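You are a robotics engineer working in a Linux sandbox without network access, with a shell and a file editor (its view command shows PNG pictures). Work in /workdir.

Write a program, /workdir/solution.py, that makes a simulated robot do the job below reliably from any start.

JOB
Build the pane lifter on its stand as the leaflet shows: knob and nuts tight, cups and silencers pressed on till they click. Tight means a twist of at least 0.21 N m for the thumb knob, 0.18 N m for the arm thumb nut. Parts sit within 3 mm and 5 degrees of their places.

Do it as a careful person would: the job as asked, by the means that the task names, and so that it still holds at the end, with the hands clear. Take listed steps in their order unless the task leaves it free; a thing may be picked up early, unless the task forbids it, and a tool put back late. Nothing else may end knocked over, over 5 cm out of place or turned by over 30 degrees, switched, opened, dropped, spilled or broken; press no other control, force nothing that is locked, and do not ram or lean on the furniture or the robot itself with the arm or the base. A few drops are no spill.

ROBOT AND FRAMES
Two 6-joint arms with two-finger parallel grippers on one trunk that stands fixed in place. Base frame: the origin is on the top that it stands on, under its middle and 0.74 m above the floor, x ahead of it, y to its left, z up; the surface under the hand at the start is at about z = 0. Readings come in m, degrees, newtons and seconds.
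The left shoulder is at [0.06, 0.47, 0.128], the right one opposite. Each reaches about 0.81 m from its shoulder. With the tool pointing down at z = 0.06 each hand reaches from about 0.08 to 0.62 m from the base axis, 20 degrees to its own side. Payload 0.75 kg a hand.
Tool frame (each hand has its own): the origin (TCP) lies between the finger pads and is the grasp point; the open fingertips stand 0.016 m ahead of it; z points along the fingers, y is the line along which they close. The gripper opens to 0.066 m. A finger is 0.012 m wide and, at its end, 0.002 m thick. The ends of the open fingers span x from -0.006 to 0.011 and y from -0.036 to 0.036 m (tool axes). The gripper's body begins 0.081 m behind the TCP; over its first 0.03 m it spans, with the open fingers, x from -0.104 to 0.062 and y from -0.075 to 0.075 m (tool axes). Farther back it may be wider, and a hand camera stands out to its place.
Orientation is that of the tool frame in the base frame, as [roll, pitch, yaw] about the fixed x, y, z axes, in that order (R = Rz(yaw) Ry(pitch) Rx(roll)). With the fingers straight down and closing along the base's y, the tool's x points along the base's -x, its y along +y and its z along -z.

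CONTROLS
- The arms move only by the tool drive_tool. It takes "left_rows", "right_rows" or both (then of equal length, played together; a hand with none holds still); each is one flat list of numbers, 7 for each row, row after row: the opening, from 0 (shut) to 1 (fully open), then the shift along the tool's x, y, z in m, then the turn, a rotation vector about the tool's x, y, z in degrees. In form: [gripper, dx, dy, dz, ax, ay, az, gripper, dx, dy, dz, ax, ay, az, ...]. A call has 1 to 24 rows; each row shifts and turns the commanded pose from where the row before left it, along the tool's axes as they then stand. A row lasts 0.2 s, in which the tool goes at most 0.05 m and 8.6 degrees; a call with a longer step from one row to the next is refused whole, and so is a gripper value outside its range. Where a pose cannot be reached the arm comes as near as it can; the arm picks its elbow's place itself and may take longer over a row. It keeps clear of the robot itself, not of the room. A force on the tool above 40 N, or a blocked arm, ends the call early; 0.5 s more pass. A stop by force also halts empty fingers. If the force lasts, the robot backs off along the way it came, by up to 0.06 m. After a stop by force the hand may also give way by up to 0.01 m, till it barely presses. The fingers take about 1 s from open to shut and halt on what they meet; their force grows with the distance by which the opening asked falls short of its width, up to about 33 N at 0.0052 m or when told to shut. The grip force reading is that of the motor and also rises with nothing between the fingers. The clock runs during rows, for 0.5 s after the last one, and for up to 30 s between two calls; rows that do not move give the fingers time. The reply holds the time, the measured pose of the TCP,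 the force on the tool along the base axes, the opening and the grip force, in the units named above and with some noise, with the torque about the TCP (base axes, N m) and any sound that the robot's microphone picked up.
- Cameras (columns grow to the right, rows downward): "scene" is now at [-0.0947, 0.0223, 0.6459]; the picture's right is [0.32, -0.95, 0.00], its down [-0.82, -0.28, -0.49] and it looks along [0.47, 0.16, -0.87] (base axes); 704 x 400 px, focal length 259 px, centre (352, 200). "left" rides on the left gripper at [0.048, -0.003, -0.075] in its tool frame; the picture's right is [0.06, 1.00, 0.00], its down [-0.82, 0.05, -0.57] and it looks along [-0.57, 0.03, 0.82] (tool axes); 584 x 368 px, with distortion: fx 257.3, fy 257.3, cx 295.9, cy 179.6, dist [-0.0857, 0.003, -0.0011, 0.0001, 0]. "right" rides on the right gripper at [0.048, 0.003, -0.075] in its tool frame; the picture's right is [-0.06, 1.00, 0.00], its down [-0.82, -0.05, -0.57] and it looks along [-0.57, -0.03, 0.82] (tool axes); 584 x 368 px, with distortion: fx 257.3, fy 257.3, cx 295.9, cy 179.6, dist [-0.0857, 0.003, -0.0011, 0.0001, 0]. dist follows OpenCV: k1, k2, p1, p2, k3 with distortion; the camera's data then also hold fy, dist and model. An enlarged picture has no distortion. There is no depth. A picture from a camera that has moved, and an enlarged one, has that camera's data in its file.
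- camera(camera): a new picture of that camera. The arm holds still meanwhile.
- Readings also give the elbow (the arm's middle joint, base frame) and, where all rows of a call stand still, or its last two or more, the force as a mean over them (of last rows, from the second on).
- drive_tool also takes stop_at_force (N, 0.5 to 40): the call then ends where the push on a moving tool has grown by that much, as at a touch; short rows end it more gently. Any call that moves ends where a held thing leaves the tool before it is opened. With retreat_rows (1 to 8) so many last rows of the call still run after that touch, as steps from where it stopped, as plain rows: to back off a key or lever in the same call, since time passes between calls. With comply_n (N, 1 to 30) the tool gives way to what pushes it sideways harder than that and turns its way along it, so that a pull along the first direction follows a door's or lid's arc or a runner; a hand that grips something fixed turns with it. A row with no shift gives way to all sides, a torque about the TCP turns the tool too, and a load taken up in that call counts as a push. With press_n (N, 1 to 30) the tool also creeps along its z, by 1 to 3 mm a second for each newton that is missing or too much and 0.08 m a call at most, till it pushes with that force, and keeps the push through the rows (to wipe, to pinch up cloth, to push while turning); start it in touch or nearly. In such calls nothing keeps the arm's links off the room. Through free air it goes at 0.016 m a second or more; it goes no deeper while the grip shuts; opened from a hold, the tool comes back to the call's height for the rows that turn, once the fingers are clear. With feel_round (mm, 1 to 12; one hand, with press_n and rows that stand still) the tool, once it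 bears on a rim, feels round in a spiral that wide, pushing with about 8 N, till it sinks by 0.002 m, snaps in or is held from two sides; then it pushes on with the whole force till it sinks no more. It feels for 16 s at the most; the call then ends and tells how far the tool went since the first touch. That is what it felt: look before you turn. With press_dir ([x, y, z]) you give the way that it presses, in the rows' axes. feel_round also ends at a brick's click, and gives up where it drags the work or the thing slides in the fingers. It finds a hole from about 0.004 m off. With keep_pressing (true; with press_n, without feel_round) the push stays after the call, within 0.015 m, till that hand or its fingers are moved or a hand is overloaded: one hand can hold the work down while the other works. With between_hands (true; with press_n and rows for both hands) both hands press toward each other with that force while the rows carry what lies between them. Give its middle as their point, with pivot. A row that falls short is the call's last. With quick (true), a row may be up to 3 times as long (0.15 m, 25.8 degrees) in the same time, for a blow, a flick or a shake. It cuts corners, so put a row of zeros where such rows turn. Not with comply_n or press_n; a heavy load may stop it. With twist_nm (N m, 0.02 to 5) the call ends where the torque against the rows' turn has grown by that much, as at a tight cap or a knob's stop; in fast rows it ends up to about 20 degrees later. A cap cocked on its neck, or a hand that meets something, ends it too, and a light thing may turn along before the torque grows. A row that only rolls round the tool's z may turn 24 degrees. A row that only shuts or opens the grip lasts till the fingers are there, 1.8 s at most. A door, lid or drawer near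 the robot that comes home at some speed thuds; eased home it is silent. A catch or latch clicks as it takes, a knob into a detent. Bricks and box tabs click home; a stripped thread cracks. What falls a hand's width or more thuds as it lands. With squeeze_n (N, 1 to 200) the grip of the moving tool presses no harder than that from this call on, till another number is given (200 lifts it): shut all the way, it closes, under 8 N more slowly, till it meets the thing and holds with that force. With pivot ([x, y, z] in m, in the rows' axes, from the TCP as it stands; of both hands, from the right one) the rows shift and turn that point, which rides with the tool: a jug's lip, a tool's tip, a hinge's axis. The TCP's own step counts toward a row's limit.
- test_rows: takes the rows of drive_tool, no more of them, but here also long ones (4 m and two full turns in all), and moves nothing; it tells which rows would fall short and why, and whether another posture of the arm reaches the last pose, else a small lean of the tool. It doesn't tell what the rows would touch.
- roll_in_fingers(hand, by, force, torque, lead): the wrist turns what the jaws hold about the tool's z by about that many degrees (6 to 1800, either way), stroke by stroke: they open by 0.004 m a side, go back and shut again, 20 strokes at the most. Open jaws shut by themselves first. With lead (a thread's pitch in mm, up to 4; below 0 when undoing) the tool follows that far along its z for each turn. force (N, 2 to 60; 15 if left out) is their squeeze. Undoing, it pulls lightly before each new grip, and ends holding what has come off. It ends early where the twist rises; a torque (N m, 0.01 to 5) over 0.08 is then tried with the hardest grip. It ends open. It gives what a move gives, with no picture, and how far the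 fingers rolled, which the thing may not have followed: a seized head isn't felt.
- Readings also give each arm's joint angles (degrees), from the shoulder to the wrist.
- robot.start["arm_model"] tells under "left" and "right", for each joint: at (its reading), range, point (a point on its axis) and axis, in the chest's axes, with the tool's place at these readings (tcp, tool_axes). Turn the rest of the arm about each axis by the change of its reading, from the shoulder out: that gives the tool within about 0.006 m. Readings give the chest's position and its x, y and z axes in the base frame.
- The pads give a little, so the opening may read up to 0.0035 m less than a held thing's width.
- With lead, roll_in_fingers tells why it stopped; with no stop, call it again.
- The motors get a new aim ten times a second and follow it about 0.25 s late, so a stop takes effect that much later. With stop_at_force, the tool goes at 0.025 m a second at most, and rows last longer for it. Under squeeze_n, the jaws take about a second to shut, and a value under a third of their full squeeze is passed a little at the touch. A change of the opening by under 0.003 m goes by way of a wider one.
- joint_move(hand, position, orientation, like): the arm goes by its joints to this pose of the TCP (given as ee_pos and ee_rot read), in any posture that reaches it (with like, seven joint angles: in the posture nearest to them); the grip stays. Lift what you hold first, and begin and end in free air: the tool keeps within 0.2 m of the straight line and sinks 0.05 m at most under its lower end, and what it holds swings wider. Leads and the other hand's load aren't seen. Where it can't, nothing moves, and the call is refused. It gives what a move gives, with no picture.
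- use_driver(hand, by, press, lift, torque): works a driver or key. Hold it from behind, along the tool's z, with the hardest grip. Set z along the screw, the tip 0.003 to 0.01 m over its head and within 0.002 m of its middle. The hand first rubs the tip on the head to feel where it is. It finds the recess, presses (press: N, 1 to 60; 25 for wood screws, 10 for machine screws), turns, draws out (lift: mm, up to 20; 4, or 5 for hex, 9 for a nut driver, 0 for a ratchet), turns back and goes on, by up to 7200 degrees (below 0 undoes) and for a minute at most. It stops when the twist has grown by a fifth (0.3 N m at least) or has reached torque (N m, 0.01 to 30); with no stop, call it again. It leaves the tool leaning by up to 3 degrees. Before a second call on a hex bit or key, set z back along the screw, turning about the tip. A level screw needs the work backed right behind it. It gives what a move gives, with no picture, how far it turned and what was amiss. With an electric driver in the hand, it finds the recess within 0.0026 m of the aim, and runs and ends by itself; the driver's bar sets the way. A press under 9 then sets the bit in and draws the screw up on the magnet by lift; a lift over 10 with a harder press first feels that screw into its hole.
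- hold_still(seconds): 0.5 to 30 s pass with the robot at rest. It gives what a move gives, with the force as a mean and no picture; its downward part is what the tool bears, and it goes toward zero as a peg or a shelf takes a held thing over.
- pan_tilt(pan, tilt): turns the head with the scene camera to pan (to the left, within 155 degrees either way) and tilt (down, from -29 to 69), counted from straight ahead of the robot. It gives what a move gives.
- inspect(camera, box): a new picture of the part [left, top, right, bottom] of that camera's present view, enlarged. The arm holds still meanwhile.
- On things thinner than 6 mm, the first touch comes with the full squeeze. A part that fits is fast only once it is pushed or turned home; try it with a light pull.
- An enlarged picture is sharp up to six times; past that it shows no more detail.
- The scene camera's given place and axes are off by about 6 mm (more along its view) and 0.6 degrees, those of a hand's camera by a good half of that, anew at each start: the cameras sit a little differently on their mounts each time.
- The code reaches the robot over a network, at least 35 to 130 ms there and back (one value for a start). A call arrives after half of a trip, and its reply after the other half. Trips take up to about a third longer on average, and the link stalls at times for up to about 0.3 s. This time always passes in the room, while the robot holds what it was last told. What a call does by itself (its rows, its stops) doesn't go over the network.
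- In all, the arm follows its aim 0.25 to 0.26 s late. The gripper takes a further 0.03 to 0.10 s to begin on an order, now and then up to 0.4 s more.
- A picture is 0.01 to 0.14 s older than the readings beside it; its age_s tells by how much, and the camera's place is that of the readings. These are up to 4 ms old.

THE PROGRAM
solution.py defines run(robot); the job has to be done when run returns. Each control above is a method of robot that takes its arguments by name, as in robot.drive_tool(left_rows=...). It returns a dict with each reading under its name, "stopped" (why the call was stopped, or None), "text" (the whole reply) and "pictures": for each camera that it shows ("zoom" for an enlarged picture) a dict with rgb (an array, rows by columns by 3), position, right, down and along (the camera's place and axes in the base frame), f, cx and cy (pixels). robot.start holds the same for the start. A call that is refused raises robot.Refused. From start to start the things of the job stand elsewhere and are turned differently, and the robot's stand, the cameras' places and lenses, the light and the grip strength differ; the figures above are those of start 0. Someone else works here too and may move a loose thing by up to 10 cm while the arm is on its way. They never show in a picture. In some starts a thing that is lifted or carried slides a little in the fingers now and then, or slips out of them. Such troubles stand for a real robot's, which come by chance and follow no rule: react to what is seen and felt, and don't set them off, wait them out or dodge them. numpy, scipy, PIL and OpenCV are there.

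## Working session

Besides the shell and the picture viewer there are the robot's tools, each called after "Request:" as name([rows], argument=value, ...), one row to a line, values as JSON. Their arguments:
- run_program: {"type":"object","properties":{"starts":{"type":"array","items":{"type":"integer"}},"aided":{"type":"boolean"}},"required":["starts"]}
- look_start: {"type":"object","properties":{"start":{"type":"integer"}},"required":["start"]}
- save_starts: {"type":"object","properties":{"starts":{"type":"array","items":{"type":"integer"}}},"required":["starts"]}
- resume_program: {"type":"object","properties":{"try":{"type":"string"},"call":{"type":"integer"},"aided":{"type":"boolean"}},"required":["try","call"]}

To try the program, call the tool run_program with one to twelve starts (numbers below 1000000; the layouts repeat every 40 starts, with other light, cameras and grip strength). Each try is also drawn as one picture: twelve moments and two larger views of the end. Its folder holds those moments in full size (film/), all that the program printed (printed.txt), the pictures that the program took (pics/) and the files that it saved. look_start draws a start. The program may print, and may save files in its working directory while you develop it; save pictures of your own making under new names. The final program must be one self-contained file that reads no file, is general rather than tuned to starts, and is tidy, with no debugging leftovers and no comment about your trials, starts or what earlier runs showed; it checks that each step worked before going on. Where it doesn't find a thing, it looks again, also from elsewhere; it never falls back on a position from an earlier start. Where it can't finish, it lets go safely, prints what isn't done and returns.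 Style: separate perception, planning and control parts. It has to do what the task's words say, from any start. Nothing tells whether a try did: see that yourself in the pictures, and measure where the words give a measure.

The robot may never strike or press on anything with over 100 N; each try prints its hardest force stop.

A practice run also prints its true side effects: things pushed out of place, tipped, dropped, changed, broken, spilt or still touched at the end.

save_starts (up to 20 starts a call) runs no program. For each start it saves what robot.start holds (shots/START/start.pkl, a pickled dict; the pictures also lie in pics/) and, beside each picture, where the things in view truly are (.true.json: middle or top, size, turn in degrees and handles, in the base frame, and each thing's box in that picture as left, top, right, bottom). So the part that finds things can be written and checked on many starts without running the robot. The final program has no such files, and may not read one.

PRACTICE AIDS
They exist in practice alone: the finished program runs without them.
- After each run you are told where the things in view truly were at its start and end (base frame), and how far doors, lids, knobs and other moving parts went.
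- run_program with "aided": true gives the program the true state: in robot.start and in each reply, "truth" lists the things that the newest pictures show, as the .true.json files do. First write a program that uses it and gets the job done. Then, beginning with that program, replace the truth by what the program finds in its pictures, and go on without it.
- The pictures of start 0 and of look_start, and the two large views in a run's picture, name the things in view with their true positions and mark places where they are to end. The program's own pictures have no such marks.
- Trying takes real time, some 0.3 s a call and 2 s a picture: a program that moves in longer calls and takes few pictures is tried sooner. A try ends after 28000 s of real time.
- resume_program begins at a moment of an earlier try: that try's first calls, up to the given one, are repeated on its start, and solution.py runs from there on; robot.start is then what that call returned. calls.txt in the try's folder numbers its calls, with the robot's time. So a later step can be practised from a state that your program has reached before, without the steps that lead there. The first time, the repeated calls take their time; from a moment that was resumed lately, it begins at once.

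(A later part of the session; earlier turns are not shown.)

Request:
run_program(starts=[41,44,46,49,52,55,58,122,123,128,131,137], aided=true)

```text
start 41: the program ran to its end; ended at 1231 s after 842 calls; force stops 0; side effects: none; picture: runs/039_start41/film.png
truly, at the start (base frame, m): main beam middle [0.052, 0.273, 0.018], turned -113.0 degrees; vacuum ejector middle [0.431, 0.462, 0.011], turned 52.0 degrees; cross arm middle [0.225, 0.225, 0.025], turned 98.0 degrees; buffer sleeve middle [0.279, -0.322, 0.012], turned 124.0 degrees; buffer sleeve middle [0.118, -0.034, 0.012], turned 125.0 degrees; cross arm middle [0.353, 0.363, 0.025], turned -94.0 degrees; buffer sleeve middle [0.204, -0.439, 0.012], turned 6.0 degrees; buffer sleeve middle [0.382, -0.407, 0.012], turned -171.0 degrees; thumb knob middle [0.202, -0.09, 0.01], turned 177.0 degrees; arm thumb nut middle [0.515, -0.303, 0.008], turned -132.0 degrees; exhaust silencer middle [0.318, -0.071, 0.016], turned 79.0 degrees; bellows suction cup middle [0.144, 0.045, 0.016], turned 131.0 degrees; bellows suction cup middle [0.381, 0.04, 0.016], turned 131.0 degrees; arm thumb nut middle [0.1, -0.107, 0.008], turned -178.0 degrees; exhaust silencer middle [0.214, -0.204, 0.016], turned 110.0 degrees; bellows suction cup middle [0.413, -0.099, 0.016], turned -44.0 degrees
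truly, at the end (base frame, m): main beam middle [0.259, 0.03, 0.068], turned -90.0 degrees; vacuum ejector middle [0.259, 0.03, 0.073], turned -90.0 degrees; cross arm middle [0.259, -0.067, 0.087], turned 90.0 degrees; buffer sleeve middle [0.319, -0.066, 0.09], turned 126.0 degrees; buffer sleeve middle [0.318, 0.127, 0.09], turned 97.0 degrees; cross arm middle [0.258, 0.127, 0.087], turned 91.0 degrees; buffer sleeve middle [0.2, -0.067, 0.09], turned 176.0 degrees; buffer sleeve middle [0.199, 0.126, 0.09], turned 64.0 degrees; thumb knob middle [0.26, 0.03, 0.093], turned 26.0 degrees; arm thumb nut middle [0.26, -0.067, 0.082], turned 59.0 degrees; exhaust silencer middle [0.259, -0.011, 0.091], turned 169.0 degrees; bellows suction cup middle [0.198, 0.126, 0.118], turned -49.0 degrees; bellows suction cup middle [0.318, 0.128, 0.118], turned 133.0 degrees; arm thumb nut middle [0.259, 0.127, 0.082], turned -149.0 degrees; exhaust silencer middle [0.259, 0.071, 0.091], turned 38.0 degrees; bellows suction cup middle [0.319, -0.067, 0.118], turned -37.0 degrees
1231s c842 The pane lifter is built.
cpu 147 mem 168

start 44: the program ran to its end; ended at 1274 s after 860 calls; force stops 0; side effects: none; picture: runs/039_start44/film.png
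truly, at the start (base frame, m): main beam middle [0.152, 0.116, 0.018], turned 60.0 degrees; vacuum ejector middle [0.363, 0.454, 0.011], turned 151.0 degrees; cross arm middle [0.364, 0.175, 0.025], turned -175.0 degrees; buffer sleeve middle [0.156, -0.074, 0.012], turned -79.0 degrees; buffer sleeve middle [0.053, -0.341, 0.012], turned -40.0 degrees; cross arm middle [0.196, 0.314, 0.025], turned 156.0 degrees; buffer sleeve middle [0.2, -0.199, 0.012], turned -35.0 degrees; buffer sleeve middle [0.362, -0.242, 0.012], turned -103.0 degrees; thumb knob middle [0.328, -0.325, 0.01], turned 119.0 degrees; arm thumb nut middle [0.254, -0.306, 0.008], turned -32.0 degrees; exhaust silencer middle [0.206, -0.284, 0.016], turned -129.0 degrees; bellows suction cup middle [0.122, -0.182, 0.016], turned -129.0 degrees; bellows suction cup middle [0.189, -0.405, 0.016], turned -107.0 degrees; arm thumb nut middle [0.135, -0.286, 0.008], turned -24.0 degrees; exhaust silencer middle [0.381, -0.048, 0.016], turned -32.0 degrees; bellows suction cup middle [0.448, -0.447, 0.016], turned -28.0 degrees
truly, at the end (base frame, m): main beam middle [0.26, -0.02, 0.068], turned -90.0 degrees; vacuum ejector middle [0.259, -0.019, 0.073], turned -90.0 degrees; cross arm middle [0.259, -0.117, 0.087], turned 90.0 degrees; buffer sleeve middle [0.319, 0.078, 0.09], turned 116.0 degrees; buffer sleeve middle [0.199, -0.117, 0.09], turned 50.0 degrees; cross arm middle [0.259, 0.078, 0.087], turned 90.0 degrees; buffer sleeve middle [0.319, -0.117, 0.09], turned -80.0 degrees; buffer sleeve middle [0.198, 0.077, 0.09], turned 105.0 degrees; thumb knob middle [0.26, -0.02, 0.093], turned -32.0 degrees; arm thumb nut middle [0.259, 0.077, 0.082], turned -145.0 degrees; exhaust silencer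 middle [0.259, 0.022, 0.091], turned -38.0 degrees; bellows suction cup middle [0.319, -0.117, 0.118], turned -131.0 degrees; bellows suction cup middle [0.199, -0.117, 0.118], turned 41.0 degrees; arm thumb nut middle [0.26, -0.117, 0.082], turned 160.0 degrees; exhaust silencer middle [0.259, -0.06, 0.091], turned -126.0 degrees; bellows suction cup middle [0.319, 0.078, 0.118], turned -101.0 degrees
1274s c860 The pane lifter is built.
cpu 179 mem 162

start 46: the program ran to its end; ended at 1207 s after 861 calls; force stops 0; side effects: none; picture: runs/039_start46/film.png
truly, at the start (base frame, m): main beam middle [0.178, 0.337, 0.018], turned 13.0 degrees; vacuum ejector middle [0.507, 0.456, 0.011], turned 162.0 degrees; cross arm middle [0.485, 0.299, 0.025], turned 154.0 degrees; buffer sleeve middle [0.471, 0.146, 0.012], turned 90.0 degrees; buffer sleeve middle [0.243, -0.146, 0.012], turned -141.0 degrees; cross arm middle [0.255, 0.247, 0.025], turned 78.0 degrees; buffer sleeve middle [0.196, -0.228, 0.012], turned -173.0 degrees; buffer sleeve middle [0.376, -0.048, 0.012], turned -172.0 degrees; thumb knob middle [0.232, 0.125, 0.01], turned -141.0 degrees; arm thumb nut middle [0.329, 0.046, 0.009], turned 65.0 degrees; exhaust silencer middle [0.184, 0.145, 0.016], turned 91.0 degrees; bellows suction cup middle [0.418, -0.114, 0.016], turned -132.0 degrees; bellows suction cup middle [0.26, -0.365, 0.016], turned 179.0 degrees; arm thumb nut middle [0.114, -0.067, 0.008], turned 132.0 degrees; exhaust silencer middle [0.48, 0.057, 0.016], turned -148.0 degrees; bellows suction cup middle [0.334, -0.138, 0.016], turned -135.0 degrees
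truly, at the end (base frame, m): main beam middle [0.361, 0.13, 0.068], turned -90.0 degrees; vacuum ejector middle [0.361, 0.131, 0.073], turned -90.0 degrees; cross arm middle [0.36, 0.227, 0.087], turned 91.0 degrees; buffer sleeve middle [0.42, 0.228, 0.09], turned 87.0 degrees; buffer sleeve middle [0.422, 0.032, 0.09], turned -171.0 degrees; cross arm middle [0.361, 0.032, 0.087], turned -90.0 degrees; buffer sleeve middle [0.301, 0.032, 0.09], turned 20.0 degrees; buffer sleeve middle [0.3, 0.226, 0.09], turned -177.0 degrees; thumb knob middle [0.36, 0.13, 0.093], turned -58.0 degrees; arm thumb nut middle [0.36, 0.227, 0.082], turned -113.0 degrees; exhaust silencer middle [0.36, 0.172, 0.091], turned -178.0 degrees; bellows suction cup middle [0.301, 0.032, 0.118], turned 61.0 degrees; bellows suction cup middle [0.3, 0.226, 0.118], turned 176.0 degrees; arm thumb nut middle [0.361, 0.033, 0.082], turned -162.0 degrees; exhaust silencer middle [0.361, 0.09, 0.091], turned 17.0 degrees; bellows suction cup middle [0.42, 0.227, 0.118], turned 90.0 degrees
1207s c861 The pane lifter is built.
cpu 143 mem 175

start 49: the program ran to its end; ended at 1742 s after 1167 calls; force stops 0; side effects: none; picture: runs/039_start49/film.png
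truly, at the start (base frame, m): main beam middle [0.251, 0.384, 0.018], turned -6.0 degrees; vacuum ejector middle [0.501, 0.47, 0.011], turned -25.0 degrees; cross arm middle [0.423, 0.275, 0.025], turned 84.0 degrees; buffer sleeve middle [0.232, -0.163, 0.012], turned -71.0 degrees; buffer sleeve middle [0.204, 0.072, 0.012], turned -43.0 degrees; cross arm middle [0.342, 0.548, 0.025], turned 75.0 degrees; buffer sleeve middle [0.359, -0.184, 0.012], turned 160.0 degrees; buffer sleeve middle [0.263, 0.02, 0.012], turned 122.0 degrees; thumb knob middle [0.463, 0.162, 0.01], turned 6.0 degrees; arm thumb nut middle [0.403, -0.095, 0.008], turned 164.0 degrees; exhaust silencer middle [0.312, -0.183, 0.016], turned 99.0 degrees; bellows suction cup middle [0.253, 0.235, 0.016], turned -162.0 degrees; bellows suction cup middle [0.578, -0.292, 0.016], turned 170.0 degrees; arm thumb nut middle [0.28, -0.25, 0.008], turned 41.0 degrees; exhaust silencer middle [0.436, -0.019, 0.016], turned -93.0 degrees; bellows suction cup middle [0.613, -0.144, 0.016], turned -121.0 degrees
truly, at the end (base frame, m): main beam middle [0.36, 0.129, 0.068], turned 90.0 degrees; vacuum ejector middle [0.36, 0.13, 0.073], turned 90.0 degrees; cross arm middle [0.361, 0.032, 0.087], turned 90.0 degrees; buffer sleeve middle [0.42, 0.032, 0.09], turned -78.0 degrees; buffer sleeve middle [0.42, 0.227, 0.09], turned -25.0 degrees; cross arm middle [0.36, 0.227, 0.087], turned -90.0 degrees; buffer sleeve middle [0.301, 0.032, 0.09], turned -8.0 degrees; buffer sleeve middle [0.3, 0.226, 0.09], turned -57.0 degrees; thumb knob middle [0.36, 0.13, 0.093], turned 88.0 degrees; arm thumb nut middle [0.36, 0.032, 0.082], turned 68.0 degrees; exhaust silencer middle [0.36, 0.089, 0.091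], turned 29.0 degrees; bellows suction cup middle [0.3, 0.226, 0.118], turned 16.0 degrees; bellows suction cup middle [0.421, 0.032, 0.118], turned -53.0 degrees; arm thumb nut middle [0.36, 0.226, 0.082], turned 136.0 degrees; exhaust silencer middle [0.36, 0.171, 0.091], turned 117.0 degrees; bellows suction cup middle [0.301, 0.032, 0.118], turned -135.0 degrees
439s c288 Setback: the left arm was stopped: stopped in row 9 (left hand): the held thing left the tool; the commanded p
909s c586 Setback: the silencer is not as it was seen
1111s c708 Setback: the silencer is not as it was seen
1162s c749 Setback: the silencer is not as it was seen
1207s c786 Setback: the silencer is not as it was seen
1608s c1070 Setback: the near left cup has not gone on straight
1742s c1167 The pane lifter is built.
cpu 212 mem 165

start 52: the program ran to its end; ended at 1455 s after 984 calls; force stops 0; side effects: none; picture: runs/039_start52/film.png
truly, at the start (base frame, m): main beam middle [0.113, 0.258, 0.018], turned 71.0 degrees; vacuum ejector middle [0.49, 0.139, 0.011], turned 113.0 degrees; cross arm middle [0.33, 0.153, 0.025], turned 102.0 degrees; buffer sleeve middle [0.17, 0.004, 0.012], turned 147.0 degrees; buffer sleeve middle [0.145, -0.08, 0.012], turned 152.0 degrees; cross arm middle [0.382, 0.256, 0.025], turned -66.0 degrees; buffer sleeve middle [0.294, -0.155, 0.012], turned 179.0 degrees; buffer sleeve middle [0.249, -0.047, 0.012], turned -137.0 degrees; thumb knob middle [0.221, 0.06, 0.01], turned 164.0 degrees; arm thumb nut middle [0.357, -0.097, 0.008], turned 60.0 degrees; exhaust silencer middle [0.288, -0.364, 0.016], turned -46.0 degrees; bellows suction cup middle [0.35, -0.28, 0.016], turned 113.0 degrees; bellows suction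 cup middle [0.158, 0.084, 0.016], turned 6.0 degrees; arm thumb nut middle [0.437, -0.165, 0.008], turned 6.0 degrees; exhaust silencer middle [0.336, -0.349, 0.016], turned 112.0 degrees; bellows suction cup middle [0.505, -0.342, 0.016], turned 164.0 degrees
truly, at the end (base frame, m): main beam middle [0.36, 0.03, 0.068], turned -90.0 degrees; vacuum ejector middle [0.36, 0.03, 0.073], turned -90.0 degrees; cross arm middle [0.36, 0.126, 0.087], turned -90.0 degrees; buffer sleeve middle [0.3, -0.068, 0.09], turned -34.0 degrees; buffer sleeve middle [0.42, 0.127, 0.09], turned 106.0 degrees; cross arm middle [0.36, -0.068, 0.087], turned 90.0 degrees; buffer sleeve middle [0.42, -0.067, 0.09], turned -76.0 degrees; buffer sleeve middle [0.3, 0.126, 0.09], turned 58.0 degrees; thumb knob middle [0.36, 0.03, 0.093], turned -115.0 degrees; arm thumb nut middle [0.36, -0.067, 0.082], turned 76.0 degrees; exhaust silencer middle [0.36, 0.071, 0.091], turned -150.0 degrees; bellows suction cup middle [0.42, -0.067, 0.118], turned 54.0 degrees; bellows suction cup middle [0.42, 0.126, 0.118], turned 6.0 degrees; arm thumb nut middle [0.36, 0.127, 0.082], turned -96.0 degrees; exhaust silencer middle [0.36, -0.011, 0.091], turned 159.0 degrees; bellows suction cup middle [0.3, 0.126, 0.118], turned 45.0 degrees
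940s c619 Setback: the right silencer does not click
1455s c984 The pane lifter is built.
cpu 145 mem 159

start 55: the program ran to its end; ended at 1379 s after 964 calls; force stops 1, the hardest at 44 N; side effects: none; picture: runs/039_start55/film.png
truly, at the start (base frame, m): main beam middle [0.21, 0.298, 0.018], turned 110.0 degrees; vacuum ejector middle [0.442, 0.498, 0.011], turned 96.0 degrees; cross arm middle [0.656, 0.46, 0.025], turned 33.0 degrees; buffer sleeve middle [0.552, 0.058, 0.012], turned 78.0 degrees; buffer sleeve middle [0.165, 0.025, 0.012], turned 75.0 degrees; cross arm middle [0.455, 0.354, 0.025], turned -51.0 degrees; buffer sleeve middle [0.239, -0.087, 0.012], turned -107.0 degrees; buffer sleeve middle [0.484, -0.046, 0.012], turned 130.0 degrees; thumb knob middle [0.467, -0.131, 0.01], turned 30.0 degrees; arm thumb nut middle [0.601, -0.348, 0.008], turned 140.0 degrees; exhaust silencer middle [0.328, -0.25, 0.016], turned 134.0 degrees; bellows suction cup middle [0.299, -0.023, 0.016], turned -3.0 degrees; bellows suction cup middle [0.16, -0.095, 0.016], turned 63.0 degrees; arm thumb nut middle [0.369, -0.083, 0.008], turned 28.0 degrees; exhaust silencer middle [0.232, -0.266, 0.016], turned -49.0 degrees; bellows suction cup middle [0.15, -0.282, 0.016], turned 140.0 degrees
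truly, at the end (base frame, m): main beam middle [0.41, 0.081, 0.068], turned 90.0 degrees; vacuum ejector middle [0.41, 0.08, 0.073], turned 90.0 degrees; cross arm middle [0.411, -0.016, 0.087], turned 90.0 degrees; buffer sleeve middle [0.552, 0.058, 0.012], turned 78.0 degrees; buffer sleeve middle [0.165, 0.025, 0.012], turned 75.0 degrees; cross arm middle [0.409, 0.178, 0.087], turned 91.0 degrees; buffer sleeve middle [0.239, -0.087, 0.012], turned -107.0 degrees; buffer sleeve middle [0.484, -0.046, 0.012], turned 130.0 degrees; thumb knob middle [0.41, 0.08, 0.093], turned 27.0 degrees; arm thumb nut middle [0.41, -0.016, 0.082], turned 62.0 degrees; exhaust silencer middle [0.216, 0.239, 0.008], turned -91.0 degrees; bellows suction cup middle [0.299, -0.023, 0.016], turned -3.0 degrees; bellows suction cup middle [0.16, -0.095, 0.016], turned 63.0 degrees; arm thumb nut middle [0.409, 0.178, 0.082], turned -73.0 degrees; exhaust silencer middle [0.41, 0.121, 0.091], turned 38.0 degrees; bellows suction cup middle [0.15, -0.282, 0.016], turned 140.0 degrees
599s c421 Setback: the thumb nut is not as it was seen
987s c659 Setback: the silencer is not as it was seen
1015s c678 Setback: the silencer is not as it was seen
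1177s c794 Setback: the silencer is not as it was seen
1239s c851 Setback: the silencer is not as it was seen
1258s c863 Setback: the left arm was stopped: stopped (left hand): the force on the tool passed its limit at 44 N (the re
1323s c923 Setback: the silencer is not as it was seen
1339s c935 Setback: the silencer is not as it was seen
1369s c962 Stopping: the right silencer would not go on
1379s c964 Not done: right silencer, far left sleeve, near left sleeve, far right sleeve, near right sleeve, far left cup
cpu 167 mem 162

start 58: the program ran to its end; ended at 1428 s after 1001 calls; force stops 0; side effects: none; picture: runs/039_start58/film.png
truly, at the start (base frame, m): main beam middle [0.372, 0.338, 0.018], turned 48.0 degrees; vacuum ejector middle [0.595, 0.211, 0.011], turned -146.0 degrees; cross arm middle [0.187, 0.153, 0.025], turned 56.0 degrees; buffer sleeve middle [0.256, -0.396, 0.012], turned 79.0 degrees; buffer sleeve middle [0.324, -0.51, 0.012], turned 122.0 degrees; cross arm middle [0.448, 0.056, 0.025], turned 11.0 degrees; buffer sleeve middle [0.579, -0.491, 0.012], turned -130.0 degrees; buffer sleeve middle [0.421, -0.325, 0.012], turned -88.0 degrees; thumb knob middle [0.172, -0.558, 0.01], turned -51.0 degrees; arm thumb nut middle [0.24, -0.094, 0.008], turned 165.0 degrees; exhaust silencer middle [0.273, -0.489, 0.016], turned 174.0 degrees; bellows suction cup middle [0.289, -0.018, 0.016], turned 165.0 degrees; bellows suction cup middle [0.397, -0.269, 0.016], turned -41.0 degrees; arm thumb nut middle [0.136, -0.255, 0.008], turned 127.0 degrees; exhaust silencer middle [0.162, -0.322, 0.016], turned 11.0 degrees; bellows suction cup middle [0.278, -0.225, 0.016], turned -141.0 degrees
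truly, at the end (base frame, m): main beam middle [0.41, -0.12, 0.068], turned 90.0 degrees; vacuum ejector middle [0.41, -0.12, 0.073], turned 90.0 degrees; cross arm middle [0.409, -0.217, 0.087], turned -90.0 degrees; buffer sleeve middle [0.469, -0.218, 0.09], turned 78.0 degrees; buffer sleeve middle [0.35, -0.024, 0.09], turned -45.0 degrees; cross arm middle [0.41, -0.023, 0.087], turned 90.0 degrees; buffer sleeve middle [0.47, -0.023, 0.09], turned 34.0 degrees; buffer sleeve middle [0.349, -0.216, 0.09], turned 79.0 degrees; thumb knob middle [0.41, -0.12, 0.093], turned -4.0 degrees; arm thumb nut middle [0.409, -0.217, 0.082], turned -26.0 degrees; exhaust silencer middle [0.411, -0.079, 0.091], turned -97.0 degrees; bellows suction cup middle [0.469, -0.218, 0.118], turned 15.0 degrees; bellows suction cup middle [0.349, -0.217, 0.118], turned -134.0 degrees; arm thumb nut middle [0.41, -0.023, 0.082], turned -46.0 degrees; exhaust silencer middle [0.41, -0.161, 0.091], turned -95.0 degrees; bellows suction cup middle [0.35, -0.023, 0.118], turned 54.0 degrees
1428s c1001 The pane lifter is built.
cpu 145 mem 175

start 122: the program ran to its end; ended at 1554 s after 1027 calls; force stops 0; side effects: none; picture: runs/039_start122/film.png
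truly, at the start (base frame, m): main beam middle [0.115, 0.253, 0.018], turned 177.0 degrees; vacuum ejector middle [0.441, 0.345, 0.011], turned -64.0 degrees; cross arm middle [0.389, 0.488, 0.025], turned -95.0 degrees; buffer sleeve middle [0.329, -0.034, 0.012], turned 180.0 degrees; buffer sleeve middle [0.201, 0.174, 0.012], turned -13.0 degrees; cross arm middle [0.27, 0.511, 0.025], turned -7.0 degrees; buffer sleeve middle [0.113, -0.2, 0.012], turned 32.0 degrees; buffer sleeve middle [0.437, -0.125, 0.012], turned 139.0 degrees; thumb knob middle [0.568, -0.278, 0.01], turned 122.0 degrees; arm thumb nut middle [0.258, -0.302, 0.008], turned 95.0 degrees; exhaust silencer middle [0.492, -0.308, 0.016], turned -19.0 degrees; bellows suction cup middle [0.449, 0.224, 0.016], turned 66.0 degrees; bellows suction cup middle [0.237, -0.001, 0.016], turned -163.0 degrees; arm thumb nut middle [0.486, -0.017, 0.008], turned 39.0 degrees; exhaust silencer middle [0.36, -0.087, 0.016], turned -65.0 degrees; bellows suction cup middle [0.408, 0.002, 0.016], turned 146.0 degrees
truly, at the end (base frame, m): main beam middle [0.361, 0.13, 0.068], turned 90.0 degrees; vacuum ejector middle [0.361, 0.13, 0.073], turned -90.0 degrees; cross arm middle [0.36, 0.228, 0.087], turned -90.0 degrees; buffer sleeve middle [0.329, -0.034, 0.012], turned 180.0 degrees; buffer sleeve middle [0.201, 0.174, 0.012], turned -13.0 degrees; cross arm middle [0.36, 0.034, 0.087], turned -90.0 degrees; buffer sleeve middle [0.113, -0.2, 0.012], turned 32.0 degrees; buffer sleeve middle [0.437, -0.125, 0.012], turned 139.0 degrees; thumb knob middle [0.36, 0.13, 0.093], turned 139.0 degrees; arm thumb nut middle [0.361, 0.227, 0.082], turned 75.0 degrees; exhaust silencer middle [0.108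, 0.113, 0.016], turned -106.0 degrees; bellows suction cup middle [0.319, 0.362, 0.016], turned -108.0 degrees; bellows suction cup middle [0.237, -0.001, 0.016], turned -163.0 degrees; arm thumb nut middle [0.361, 0.033, 0.082], turned -135.0 degrees; exhaust silencer middle [0.361, 0.171, 0.091], turned -110.0 degrees; bellows suction cup middle [0.193, -0.216, 0.014], turned 111.0 degrees
1549s c1026 Stopping: the right silencer would not go on
1554s c1027 Not done: right silencer, far left sleeve, near left sleeve, far right sleeve, near right sleeve, far left cup
cpu 191 mem 165

start 123: the program ran to its end; ended at 1125 s after 745 calls; force stops 0; side effects: none; picture: runs/039_start123/film.png
truly, at the start (base frame, m): main beam middle [0.155, 0.277, 0.018], turned 90.0 degrees; vacuum ejector middle [0.294, 0.438, 0.011], turned -82.0 degrees; cross arm middle [0.543, 0.257, 0.025], turned 151.0 degrees; buffer sleeve middle [0.375, -0.042, 0.012], turned -106.0 degrees; buffer sleeve middle [0.327, -0.244, 0.012], turned -83.0 degrees; cross arm middle [0.371, 0.292, 0.025], turned -67.0 degrees; buffer sleeve middle [0.579, -0.238, 0.012], turned -52.0 degrees; buffer sleeve middle [0.637, -0.298, 0.012], turned 157.0 degrees; thumb knob middle [0.398, -0.179, 0.01], turned -55.0 degrees; arm thumb nut middle [0.512, -0.022, 0.008], turned -35.0 degrees; exhaust silencer middle [0.263, -0.055, 0.016], turned -50.0 degrees; bellows suction cup middle [0.413, 0.202, 0.016], turned -68.0 degrees; bellows suction cup middle [0.392, -0.328, 0.016], turned -179.0 degrees; arm thumb nut middle [0.533, 0.058, 0.008], turned 97.0 degrees; exhaust silencer middle [0.427, -0.261, 0.016], turned 49.0 degrees; bellows suction cup middle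 [0.182, 0.017, 0.016], turned -127.0 degrees
truly, at the end (base frame, m): main beam middle [0.41, 0.081, 0.068], turned -90.0 degrees; vacuum ejector middle [0.41, 0.08, 0.073], turned -90.0 degrees; cross arm middle [0.409, 0.178, 0.087], turned 91.0 degrees; buffer sleeve middle [0.216, -0.092, 0.009], turned -101.0 degrees; buffer sleeve middle [0.327, -0.244, 0.012], turned -83.0 degrees; cross arm middle [0.409, -0.016, 0.087], turned 90.0 degrees; buffer sleeve middle [0.579, -0.238, 0.012], turned -52.0 degrees; buffer sleeve middle [0.637, -0.298, 0.012], turned 157.0 degrees; thumb knob middle [0.41, 0.08, 0.093], turned -28.0 degrees; arm thumb nut middle [0.139, -0.201, 0.012], turned 90.0 degrees; exhaust silencer middle [0.263, -0.055, 0.016], turned -50.0 degrees; bellows suction cup middle [0.24, 0.219, 0.016], turned 118.0 degrees; bellows suction cup middle [0.392, -0.328, 0.016], turned -179.0 degrees; arm thumb nut middle [0.41, 0.178, 0.082], turned 65.0 degrees; exhaust silencer middle [0.427, -0.261, 0.016], turned 49.0 degrees; bellows suction cup middle [0.182, 0.017, 0.016], turned -127.0 degrees
1118s c743 Stopping: no part was found for the right thumb nut
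1125s c745 Not done: right thumb nut, left silencer, right silencer, far left sleeve, near left sleeve, far right sleeve,
cpu 138 mem 167

start 128: the program ran to its end; ended at 1257 s after 872 calls; force stops 1, the hardest at 40 N; side effects: none; picture: runs/039_start128/film.png
truly, at the start (base frame, m): main beam middle [0.093, 0.277, 0.018], turned -118.0 degrees; vacuum ejector middle [0.415, 0.234, 0.011], turned -170.0 degrees; cross arm middle [0.2, 0.075, 0.025], turned 19.0 degrees; buffer sleeve middle [0.194, -0.056, 0.012], turned -117.0 degrees; buffer sleeve middle [0.309, -0.073, 0.012], turned 126.0 degrees; cross arm middle [0.322, 0.405, 0.025], turned 53.0 degrees; buffer sleeve middle [0.39, -0.392, 0.012], turned 23.0 degrees; buffer sleeve middle [0.414, -0.179, 0.012], turned 144.0 degrees; thumb knob middle [0.364, -0.219, 0.01], turned 19.0 degrees; arm thumb nut middle [0.426, 0.165, 0.008], turned -55.0 degrees; exhaust silencer middle [0.165, -0.183, 0.016], turned -37.0 degrees; bellows suction cup middle [0.308, 0.253, 0.016], turned 137.0 degrees; bellows suction cup middle [0.333, -0.014, 0.016], turned 14.0 degrees; arm thumb nut middle [0.307, -0.294, 0.008], turned -130.0 degrees; exhaust silencer middle [0.426, -0.29, 0.008], turned -89.0 degrees; bellows suction cup middle [0.123, -0.325, 0.016], turned 122.0 degrees
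truly, at the end (base frame, m): main beam middle [0.309, 0.08, 0.068], turned 90.0 degrees; vacuum ejector middle [0.309, 0.081, 0.073], turned -90.0 degrees; cross arm middle [0.309, -0.017, 0.087], turned 90.0 degrees; buffer sleeve middle [0.194, -0.056, 0.012], turned -117.0 degrees; buffer sleeve middle [0.309, -0.073, 0.012], turned 126.0 degrees; cross arm middle [0.309, 0.177, 0.087], turned -89.0 degrees; buffer sleeve middle [0.39, -0.392, 0.012], turned 23.0 degrees; buffer sleeve middle [0.414, -0.179, 0.012], turned 144.0 degrees; thumb knob middle [0.31, 0.08, 0.093], turned -44.0 degrees; arm thumb nut middle [0.309, 0.177, 0.082], turned -131.0 degrees; exhaust silencer middle [0.309, 0.122, 0.091], turned -51.0 degrees; bellows suction cup middle [0.308, 0.253, 0.016], turned 137.0 degrees; bellows suction cup middle [0.223, -0.245, 0.016], turned -84.0 degrees; arm thumb nut middle [0.309, -0.017, 0.082], turned 61.0 degrees; exhaust silencer middle [0.143, 0.196, 0.016], turned -120.0 degrees; bellows suction cup middle [0.123, -0.325, 0.016], turned 122.0 degrees
1235s c855 Stopping: the right silencer would not go on
1257s c872 Not done: right silencer, far left sleeve, near left sleeve, far right sleeve, near right sleeve, far left cup
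cpu 179 mem 168

start 131: the program ran to its end; ended at 1382 s after 885 calls; force stops 1, the hardest at 40 N; side effects: none; picture: runs/039_start131/film.png
truly, at the start (base frame, m): main beam middle [0.139, -0.007, 0.018], turned -64.0 degrees; vacuum ejector middle [0.247, 0.466, 0.011], turned -107.0 degrees; cross arm middle [0.393, 0.2, 0.025], turned 103.0 degrees; buffer sleeve middle [0.263, -0.154, 0.012], turned -117.0 degrees; buffer sleeve middle [0.413, -0.343, 0.012], turned -59.0 degrees; cross arm middle [0.187, 0.313, 0.025], turned 67.0 degrees; buffer sleeve middle [0.066, -0.297, 0.012], turned 164.0 degrees; buffer sleeve middle [0.276, -0.24, 0.012], turned 116.0 degrees; thumb knob middle [0.432, -0.26, 0.01], turned -10.0 degrees; arm thumb nut middle [0.372, 0.059, 0.008], turned 47.0 degrees; exhaust silencer middle [0.368, -0.027, 0.016], turned -30.0 degrees; bellows suction cup middle [0.246, -0.327, 0.016], turned 74.0 degrees; bellows suction cup middle [0.224, -0.469, 0.016], turned 79.0 degrees; arm thumb nut middle [0.182, -0.17, 0.008], turned -77.0 degrees; exhaust silencer middle [0.13, -0.3, 0.016], turned -45.0 degrees; bellows suction cup middle [0.346, -0.129, 0.016], turned 4.0 degrees
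truly, at the end (base frame, m): main beam middle [0.261, 0.03, 0.068], turned -90.0 degrees; vacuum ejector middle [0.261, 0.029, 0.073], turned -90.0 degrees; cross arm middle [0.26, 0.127, 0.087], turned -90.0 degrees; buffer sleeve middle [0.263, -0.154, 0.012], turned -117.0 degrees; buffer sleeve middle [0.413, -0.343, 0.012], turned -59.0 degrees; cross arm middle [0.261, -0.068, 0.087], turned 90.0 degrees; buffer sleeve middle [0.066, -0.297, 0.012], turned 164.0 degrees; buffer sleeve middle [0.276, -0.24, 0.012], turned 116.0 degrees; thumb knob middle [0.26, 0.03, 0.093], turned -165.0 degrees; arm thumb nut middle [0.261, 0.127, 0.082], turned 110.0 degrees; exhaust silencer middle [0.261, 0.07, 0.091], turned -12.0 degrees; bellows suction cup middle [0.246, -0.327, 0.016], turned 74.0 degrees; bellows suction cup middle [0.224, -0.469, 0.016], turned 79.0 degrees; arm thumb nut middle [0.26, -0.067, 0.082], turned 134.0 degrees; exhaust silencer middle [0.128, -0.386, 0.008], turned 120.0 degrees; bellows suction cup middle [0.346, -0.129, 0.016], turned 4.0 degrees
1374s c883 Stopping: no part was found for the right silencer
1382s c885 Not done: right silencer, far left sleeve, near left sleeve, far right sleeve, near right sleeve, far left cup
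cpu 163 mem 172

start 137: the program ran to its end; ended at 1099 s after 720 calls; force stops 0; side effects: none; picture: runs/039_start137/film.png
truly, at the start (base frame, m): main beam middle [0.144, 0.262, 0.018], turned -86.0 degrees; vacuum ejector middle [0.241, 0.346, 0.011], turned 96.0 degrees; cross arm middle [0.398, 0.239, 0.025], turned 130.0 degrees; buffer sleeve middle [0.436, -0.122, 0.012], turned -114.0 degrees; buffer sleeve middle [0.425, -0.335, 0.012], turned 74.0 degrees; cross arm middle [0.42, 0.384, 0.025], turned -33.0 degrees; buffer sleeve middle [0.282, -0.123, 0.012], turned -96.0 degrees; buffer sleeve middle [0.232, -0.061, 0.012], turned -19.0 degrees; thumb knob middle [0.155, 0.079, 0.01], turned -130.0 degrees; arm thumb nut middle [0.178, -0.217, 0.008], turned 107.0 degrees; exhaust silencer middle [0.304, -0.041, 0.016], turned 101.0 degrees; bellows suction cup middle [0.227, 0.223, 0.016], turned 23.0 degrees; bellows suction cup middle [0.225, -0.006, 0.016], turned -145.0 degrees; arm thumb nut middle [0.354, -0.141, 0.008], turned 161.0 degrees; exhaust silencer middle [0.096, -0.153, 0.016], turned 33.0 degrees; bellows suction cup middle [0.43, -0.267, 0.016], turned 30.0 degrees
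truly, at the end (base frame, m): main beam middle [0.31, 0.08, 0.068], turned 90.0 degrees; vacuum ejector middle [0.31, 0.08, 0.073], turned 90.0 degrees; cross arm middle [0.309, 0.177, 0.087], turned -89.0 degrees; buffer sleeve middle [0.436, -0.122, 0.012], turned -114.0 degrees; buffer sleeve middle [0.425, -0.335, 0.012], turned 74.0 degrees; cross arm middle [0.31, -0.017, 0.087], turned 90.0 degrees; buffer sleeve middle [0.282, -0.123, 0.012], turned -96.0 degrees; buffer sleeve middle [0.232, -0.061, 0.012], turned -19.0 degrees; thumb knob middle [0.31, 0.08, 0.093], turned -131.0 degrees; arm thumb nut middle [0.158, -0.199, 0.012], turned 120.0 degrees; exhaust silencer middle [0.261, -0.258, 0.016], turned -75.0 degrees; bellows suction cup middle [0.227, 0.223, 0.016], turned 23.0 degrees; bellows suction cup middle [0.14, -0.078, 0.016], turned 34.0 degrees; arm thumb nut middle [0.31, 0.177, 0.082], turned 83.0 degrees; exhaust silencer middle [0.096, -0.153, 0.016], turned 33.0 degrees; bellows suction cup middle [0.43, -0.267, 0.016], turned 30.0 degrees
1092s c718 Stopping: no part was found for the right thumb nut
1099s c720 Not done: right thumb nut, left silencer, right silencer, far left sleeve, near left sleeve, far right sleeve,
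cpu 157 mem 165
```

```bash
cd /workdir; cat dev/lg; grep -n -E "PICK|PUT|MOUNT|##|DONE|HEARD|forget|add" runs/039_start55/log.txt | sed -n '30,140p' | cut -c1-170
```

```text
#!/bin/bash
# lg RUN_START A B [width]
awk -v a=$2 -v b=$3 '{c=substr($2,2)+0} c>=a&&c<=b' /workdir/runs/$1/log.txt | grep -v " TRUE \| look s" | cut -d' ' -f2- | cut -c1-${4:-130}
93:228s c165 MOUNT thumb knob left [410.7  79.9  84.1]
112:325s c221 DONE thumb knob aside 0.4 h 0.3 ang 0.4
113:325s c221 PICK cross arm upright left [455.7 355.    5.7] lean 0  cpu 37
117:336s c231 MOUNT left cross arm left [410.  177.4  61.8]
131:367s c263 DONE left cross arm aside 0.2 h -0.1 ang 0.5
132:367s c263 PICK cross arm upright left [657.6 460.4   5.7] lean 30  cpu 42
136:385s c275 PUT upright  [  80. -180.] lean 30
142:410s c292 PICK cross arm upright right [  80.1 -180.6    6. ] lean 15  cpu 48
146:432s c304 MOUNT right cross arm right [412.6 -17.3  62.4]
184:543s c390 DONE right cross arm aside 0.9 h 0.4 ang 0.5
185:543s c390 PICK thumb nut upright right [ 602.9 -349.7   11.3] lean 0  cpu 56
189:558s c401 PUT upright  [100.  80.] lean 0
195:578s c416 PICK thumb nut upright left [100.9  79.5  11.4] lean 0  cpu 62
196:599s c421  forget thumb nut loose [100.9  79.5  11.4]
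198:599s c421  add thumb nut upright [89.3 28.3]
199:599s c421 ## Setback: the thumb nut is not as it was seen
201:601s c424 PICK thumb nut upright right [370.1 -83.9  11.3] lean 0  cpu 67
205:627s c437 PUT upright  [240.  60.] lean 0
211:645s c452 PICK thumb nut upright left [240.2  61.3  11.3] lean 0  cpu 73
215:676s c466 MOUNT left thumb nut left [409.7 177.4  73.6]
234:772s c526 DONE left thumb nut aside 0.6 h 0.9 ang 0.3
235:772s c526 PICK thumb nut upright right [89.3 28.  11.3] lean 15  cpu 82
239:802s c539 PUT upright  [ 320. -360.] lean 15
245:819s c554 PICK thumb nut upright right [ 321.6 -357.7   11.4] lean 0  cpu 85
249:835s c565 MOUNT right thumb nut right [411.5 -18.2  74.4]
271:950s c631 DONE right thumb nut aside 0.6 h -0.2 ang 0.2
272:950s c631 PICK silencer upright right [ 327.5 -252.5   19.5] lean 0  cpu 92
276:965s c641 PUT upright  [220. -20.] lean 0
283:987s c659  forget silencer loose [220.4 -19.4  19.6]
285:987s c659 ## Setback: the silencer is not as it was seen
290:1000s c668  add silencer upright [249.4 -19. ]
298:1000s c675 PICK silencer upright left [249.  -19.1  19.6] lean 0  cpu 103
300:1015s c678  forget silencer loose [249.  -19.1  19.6]
301:1015s c678  add silencer lying [254.6 -19.3]
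302:1015s c678 ## Setback: the silencer is not as it was seen
304:1018s c681 PICK silencer upright right [ 231.9 -267.1   19.5] lean 0  cpu 109
308:1039s c692 PUT upright  [100.  80.] lean 0
314:1053s c706 PICK silencer upright left [99.9 81.3 19.6] lean 0  cpu 116
318:1078s c718 MOUNT left silencer left [410.4 119.9  74.9]
323:1096s c735 HEARD snap
328:1099s c739 DONE left silencer aside 0.6 h 0.7 ang 1.0
329:1099s c739 PICK silencer lying left [254.6 -19.4   8. ] lean 0  cpu 125
333:1125s c751 PUT lying  [200.4 240. ] lean 0
339:1138s c765 PICK silencer lying left [221.5 238.5   8. ] lean 45  cpu 129
343:1158s c776 PUT upright  [220. 240.] lean 45
351:1177s c792  add silencer lying [255.8 238.4]
353:1177s c793  forget silencer loose [221.2 239.4  19.6]
355:1177s c794 ## Setback: the silencer is not as it was seen
357:1181s c797 PICK silencer lying left [255.9 238.3   7.9] lean 0  cpu 136
361:1194s c807 PUT lying  [200.4 240. ] lean 0
367:1206s c821 PICK silencer lying left [220.5 239.5   8. ] lean 45  cpu 140
372:1220s c832 PUT upright  [220. 240.] lean 45
380:1239s c849  add silencer lying [256.  240.4]
382:1239s c850  forget silencer loose [220.7 238.4  19.6]
384:1239s c851 ## Setback: the silencer is not as it was seen
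386:1243s c854 PICK silencer lying left [256.1 240.5   7.9] lean 45  cpu 147
391:1258s c863 ## Setback: the left arm was stopped: stopped (left hand): the force on the tool passed its limit at 44 N (the readings are from after the stop); the comma
393:1260s c866  forget silencer loose [258.4 240.9   2.5]
394:1260s c866  add silencer lying [257.1 236.6]
395:1260s c866 PICK silencer lying left [257.1 236.6   7.9] lean 0  cpu 150
399:1279s c878 PUT lying  [200.4 240. ] lean 0
405:1291s c892 PICK silencer lying left [219.3 240.4   8. ] lean 45  cpu 154
410:1308s c906 PUT upright  [220. 240.] lean 45
418:1323s c921  add silencer lying [256.2 231. ]
420:1323s c922  forget silencer loose [221.8 238.7  19.6]
422:1323s c923 ## Setback: the silencer is not as it was seen
424:1327s c926 PICK silencer lying left [256.2 231.1   7.9] lean 45  cpu 160
428:1339s c934  forget silencer loose [256.3 231.1   7.9]
430:1339s c935  add silencer lying [256.5 232. ]
431:1339s c935 ## Setback: the silencer is not as it was seen
433:1344s c938 PICK silencer lying left [256.8 231.4   7.9] lean 0  cpu 164
437:1357s c948 PUT lying  [200.4 240. ] lean 0
443:1369s c962 ## Stopping: the right silencer would not go on
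444:1379s c964 ## Not done: right silencer, far left sleeve, near left sleeve, far right sleeve, near right sleeve, far left cup, near left cup, far right cup, near right
```

```bash
cd /workdir; dev/lg 039_start55 631 680 200; sed -n '/^SILENCER/,/^$/p' parts/b_models.py; grep -n "silencer" parts/b_models.py
```

```text
c631  look r F1.00 arm^0.76 bea^0.66 hol0.53 sta1.00 cup0.91 nut^0.85 
c631 DONE right thumb nut aside 0.6 h -0.2 ang 0.2
c631 PICK silencer upright right [ 327.5 -252.5   19.5] lean 0  cpu 92
c633  look r F0.99 hol0.77 sil0.91 cup0.93 
c637  look r F0.92 hol0.78 sil0.92 
c638  reach 0.5/0.7
c641 PUT upright  [220. -20.] lean 0
c644  look r sle0.98 held [ 3.6  0.  12.6] -0.2 rx0.0 w14.8
c645  refind held [ 0.5 -0.4 18.3] 9.9 rx-0.4 w14.8
c646  look r sil*0.78 sle0.98 held [ 0.3 -0.5 18.5] 10.4 rx-0.4 w14.8
c647  look r sil*0.76 sle0.97 held [ 0.3 -0.5 18.5] 10.4 rx-0.4 w14.8
c650  reach 1.3/1.2 0.5/-0.2
c655  lower 7.0 -> -3.0: 0.3/0.1 0.1/0.2 0.2/0.4 0.4/0.5 0.5/0.5  F [0.9, 2.7, 4.0]
c659  forget silencer loose [220.4 -19.4  19.6]
c659  look r F0.98 sle0.97 
c659 ## Setback: the silencer is not as it was seen
c662  look r F1.00 cup0.70 sle0.98 sle1.00 
c668  add silencer upright [249.4 -19. ]
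c675 PICK silencer upright left [249.  -19.1  19.6] lean 0  cpu 103
c678  look l F0.94 bea^0.76 sta0.67 cup0.84 sle0.95 sle0.79 
c678  forget silencer loose [249.  -19.1  19.6]
c678  add silencer lying [254.6 -19.3]
c678 ## Setback: the silencer is not as it was seen
SILENCER = Kind("silencer", silencer_shape(), "neutral", 1, WHITE, count=2, is_round=True)
SLEEVE = Kind("sleeve", sleeve_shape(), "yellow", 1, count=4, is_round=True)
CUP = Kind("suction cup", cup_shape(), "neutral", 4, BLACK, count=4, is_round=True)

SILENCER.may_rest(lying=90, inverted=180).held("upright", 17, 3, 15.5)
SLEEVE.may_rest(lying=90).held("upright", 12, 3, 17)
CUP.may_rest(lying=71, inverted=180).held("upright", 30, 20, 34.5).held("inverted", 26, 2, 19.5, spill=("lying", 110))
KINDS = (STAND, HOLDER, BEAM, EJECTOR, CROSS_ARM, KNOB, NUT, SILENCER, SLEEVE, CUP)

108:def silencer_shape():
160:SILENCER = Kind("silencer", silencer_shape(), "neutral", 1, WHITE, count=2, is_round=True)
```

```bash
cd /workdir; cat parts/f_control.py
```

```text
# ======================================================================================
# Control
# ======================================================================================

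class Setback(Exception):
    """A step did not go as planned and has to be tried anew."""


class Link:
    """The way to the robot. Every reply brings what is known of the arms up to date."""

    def __init__(self, robot, world):
        self.robot, self.world = robot, world
        self.has_clicked = False     # whether a part was heard to snap on, and has not popped off since

    def call(self, control, **arguments):
        try:
            reply = getattr(self.robot, control)(**arguments)
        except self.robot.Refused as refusal:
            raise Setback(f"{control} was refused: {refusal}") from refusal
        for sound in re.findall("snap|click|pop", str(reply.get("heard"))):
            self.has_clicked = sound != "pop"
        return reply

    def move(self, control, **arguments):
        reply = self.call(control, **arguments)
        for arm in self.world.arms.values():
            arm.take(reply)
        return reply

    def picture(self, camera, box=None):
        if box is None:
            return View(self.call("camera", camera=camera)["pictures"][camera])
        return View(self.call("inspect", camera=camera, box=[int(edge) for edge in box])["pictures"]["zoom"])


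class Hand:
    """Moves one arm. Its joints sag and stick, so each is aimed past its goal by what it will stay behind."""

    SAG = np.radians([0, -0.162, -0.137, 0, -0.3, 0])              # per N m of weight
    PLAY = np.radians([0.15, 0.15, 0.22, 0.1, 0.13, 0.17])
    PLAY_PER_LOAD = np.radians([0, 0.095, 0.055, 0, 0.05, 0])
    ROLL_STIFFNESS = 0.15 / DEGREE                                 # N m per radian that the roll joint stays behind
    STRIDE, SWING, SPIN = 40 * MM, 8 * DEGREE, 23 * DEGREE         # the most that one row shifts, turns and rolls

    def __init__(self, link, arm):
        self.link, self.arm, self.linkage = link, arm, arm.linkage
        self.aim = arm.readings.copy()
        self.aim_is_known = False
        self.opening = min(arm.width, FULL_OPENING)

    def lead(self, joints, ways):
        """The aim that brings the joints there, each coming the given way (from -1 to 1; 0 leaves it at ease)."""
        load = self.linkage.weight(joints) + self.linkage.pushing(joints, self.arm.held.kind.weight if self.arm.held else 0)
        return joints + self.SAG * load + ways * (self.PLAY + self.PLAY_PER_LOAD * np.abs(load))

    def checked(self, reply):
        if reply["stopped"]:
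            self.aim, self.aim_is_known = self.arm.readings.copy(), False
            raise Setback(f"the {self.arm.side} arm was stopped: {reply['stopped']}")

    def set_aim(self, aim):
        pose = self.linkage.forward(aim)
        reply = self.link.move("joint_move", hand=self.arm.side, position=pose[:3, 3].tolist(),
                               orientation=Rotation.from_matrix(pose[:3, :3]).as_euler("xyz", degrees=True).tolist(),
                               like=self.linkage.to_readings(aim))
        self.aim, self.aim_is_known = aim, True
        self.checked(reply)

    def relax(self, push=0.0):
        """Aims at where the arm stands, so that it presses on nothing, or else down with so many newtons."""
        self.set_aim(self.lead(self.arm.readings, 0) - self.SAG * self.linkage.pushing(self.arm.readings, push))

    def drive(self, steps, **options):
        rows = [[self.opening / FULL_OPENING, *step[:3], *np.degrees(step[3:])] for step in steps]
        for first in range(0, len(rows), 24):
            numbers = np.ravel(rows[first:first + 24]).tolist()
            self.checked(self.link.move("drive_tool", **{self.arm.side + "_rows": numbers}, **options))

    def set_opening(self, opening):
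        self.opening = min(opening, FULL_OPENING)
        self.drive([np.zeros(6)])

    def follow(self, route):
        """Goes along a route of joint angles, a list of legs, and halts briefly between the legs."""
        if not self.aim_is_known:
            self.relax()
        steps, joints, pose = [], self.arm.readings, self.linkage.forward(self.aim)
        aim, ways = self.aim, np.zeros(6)
        for leg in route:
            for goal in leg:
                ways = np.clip(ways + (goal - joints) / (0.3 * DEGREE), -1, 1)
                joints, aim = goal, self.lead(goal, ways)
                end = self.linkage.forward(aim)
                step = difference(pose, end)
                count = math.ceil(max(np.linalg.norm(step[:3]) / self.STRIDE, np.linalg.norm(step[3:]) / self.SWING))
                for left in range(count, 0, -1):
                    steps.append(difference(pose, end) / left)
                    pose = pose @ nudge(steps[-1])
            steps.append(np.zeros(6))
        self.drive(steps[:-1])
        self.aim = aim
        if np.abs(self.arm.readings - joints).max() > 5 * DEGREE:
            self.aim, self.aim_is_known = self.arm.readings.copy(), False
            raise Setback(f"the {self.arm.side} arm fell short of its route")

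    def step(self, tool, push=0.0):
        """One short move toward a pose of the fingers, pushing down with so many newtons. Returns what is left."""
        goal = self.arm.joints_for(tool)
        if not self.linkage.allows(goal):
            raise Setback(f"the {self.arm.side} arm cannot reach its goal")
        change, at_ease = goal - self.arm.readings, self.lead(goal, 0)
        resting = np.clip((self.aim + change - at_ease) / (self.lead(goal, 1) - at_ease), -0.6, 0.6)
        aim = self.lead(goal, np.where(np.abs(change) > 0.03 * DEGREE, np.sign(change), resting))
        self.set_aim(aim - self.SAG * self.linkage.pushing(goal, push))
        return tool[:3, 3] - self.arm.tool()[:3, 3]

    def reach(self, tool, aside=0.5 * MM, height=1.2 * MM, tries=4):
        """Brings the fingers to a pose nearby."""
        for _ in range(tries):
            left = self.step(tool)
            if np.hypot(*left[:2]) < aside and abs(left[2]) < height:
                break

    def rub(self, radius):
        """Swings the hand about the wrist, so that the fingertips go round a spiral and come back to its middle."""
        wrist = frame(-UP * self.linkage.hand)
        poses = [np.eye(4)]
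        for index, size in enumerate(np.r_[np.linspace(0.3, 1, 21), 0.6, 0.3, 0]):
            swing = size * radius / self.linkage.hand * about_z(index * 50 * DEGREE)[:, 0]
            poses.append(wrist @ frame(axes=turn(swing + UP * size * math.sin(index / 1.7) * DEGREE)) @ inverse(wrist))
        self.drive([difference(start, end) for start, end in zip(poses, poses[1:])])

    def roll(self, angle, twist=None):
        """Turns the last joint alone to an angle. Returns False where a twist (N m) ended that early."""
        if not self.aim_is_known:
            self.relax()
        change = angle - self.aim[5]
        count = max(math.ceil(abs(change) / self.SPIN), 1)
        try:
            self.drive([np.r_[np.zeros(5), change / count]] * count, **({"twist_nm": twist} if twist else {}))
        except Setback as setback:
            if twist and "torque" in str(setback):
                return False
            raise
        self.aim = np.r_[self.aim[:5], angle]
        return True

    def twist(self):
        """The torque with which the last joint turns what the fingers hold."""
        return (self.aim[5] - self.arm.readings[5] - self.PLAY[5]) * self.ROLL_STIFFNESS
```

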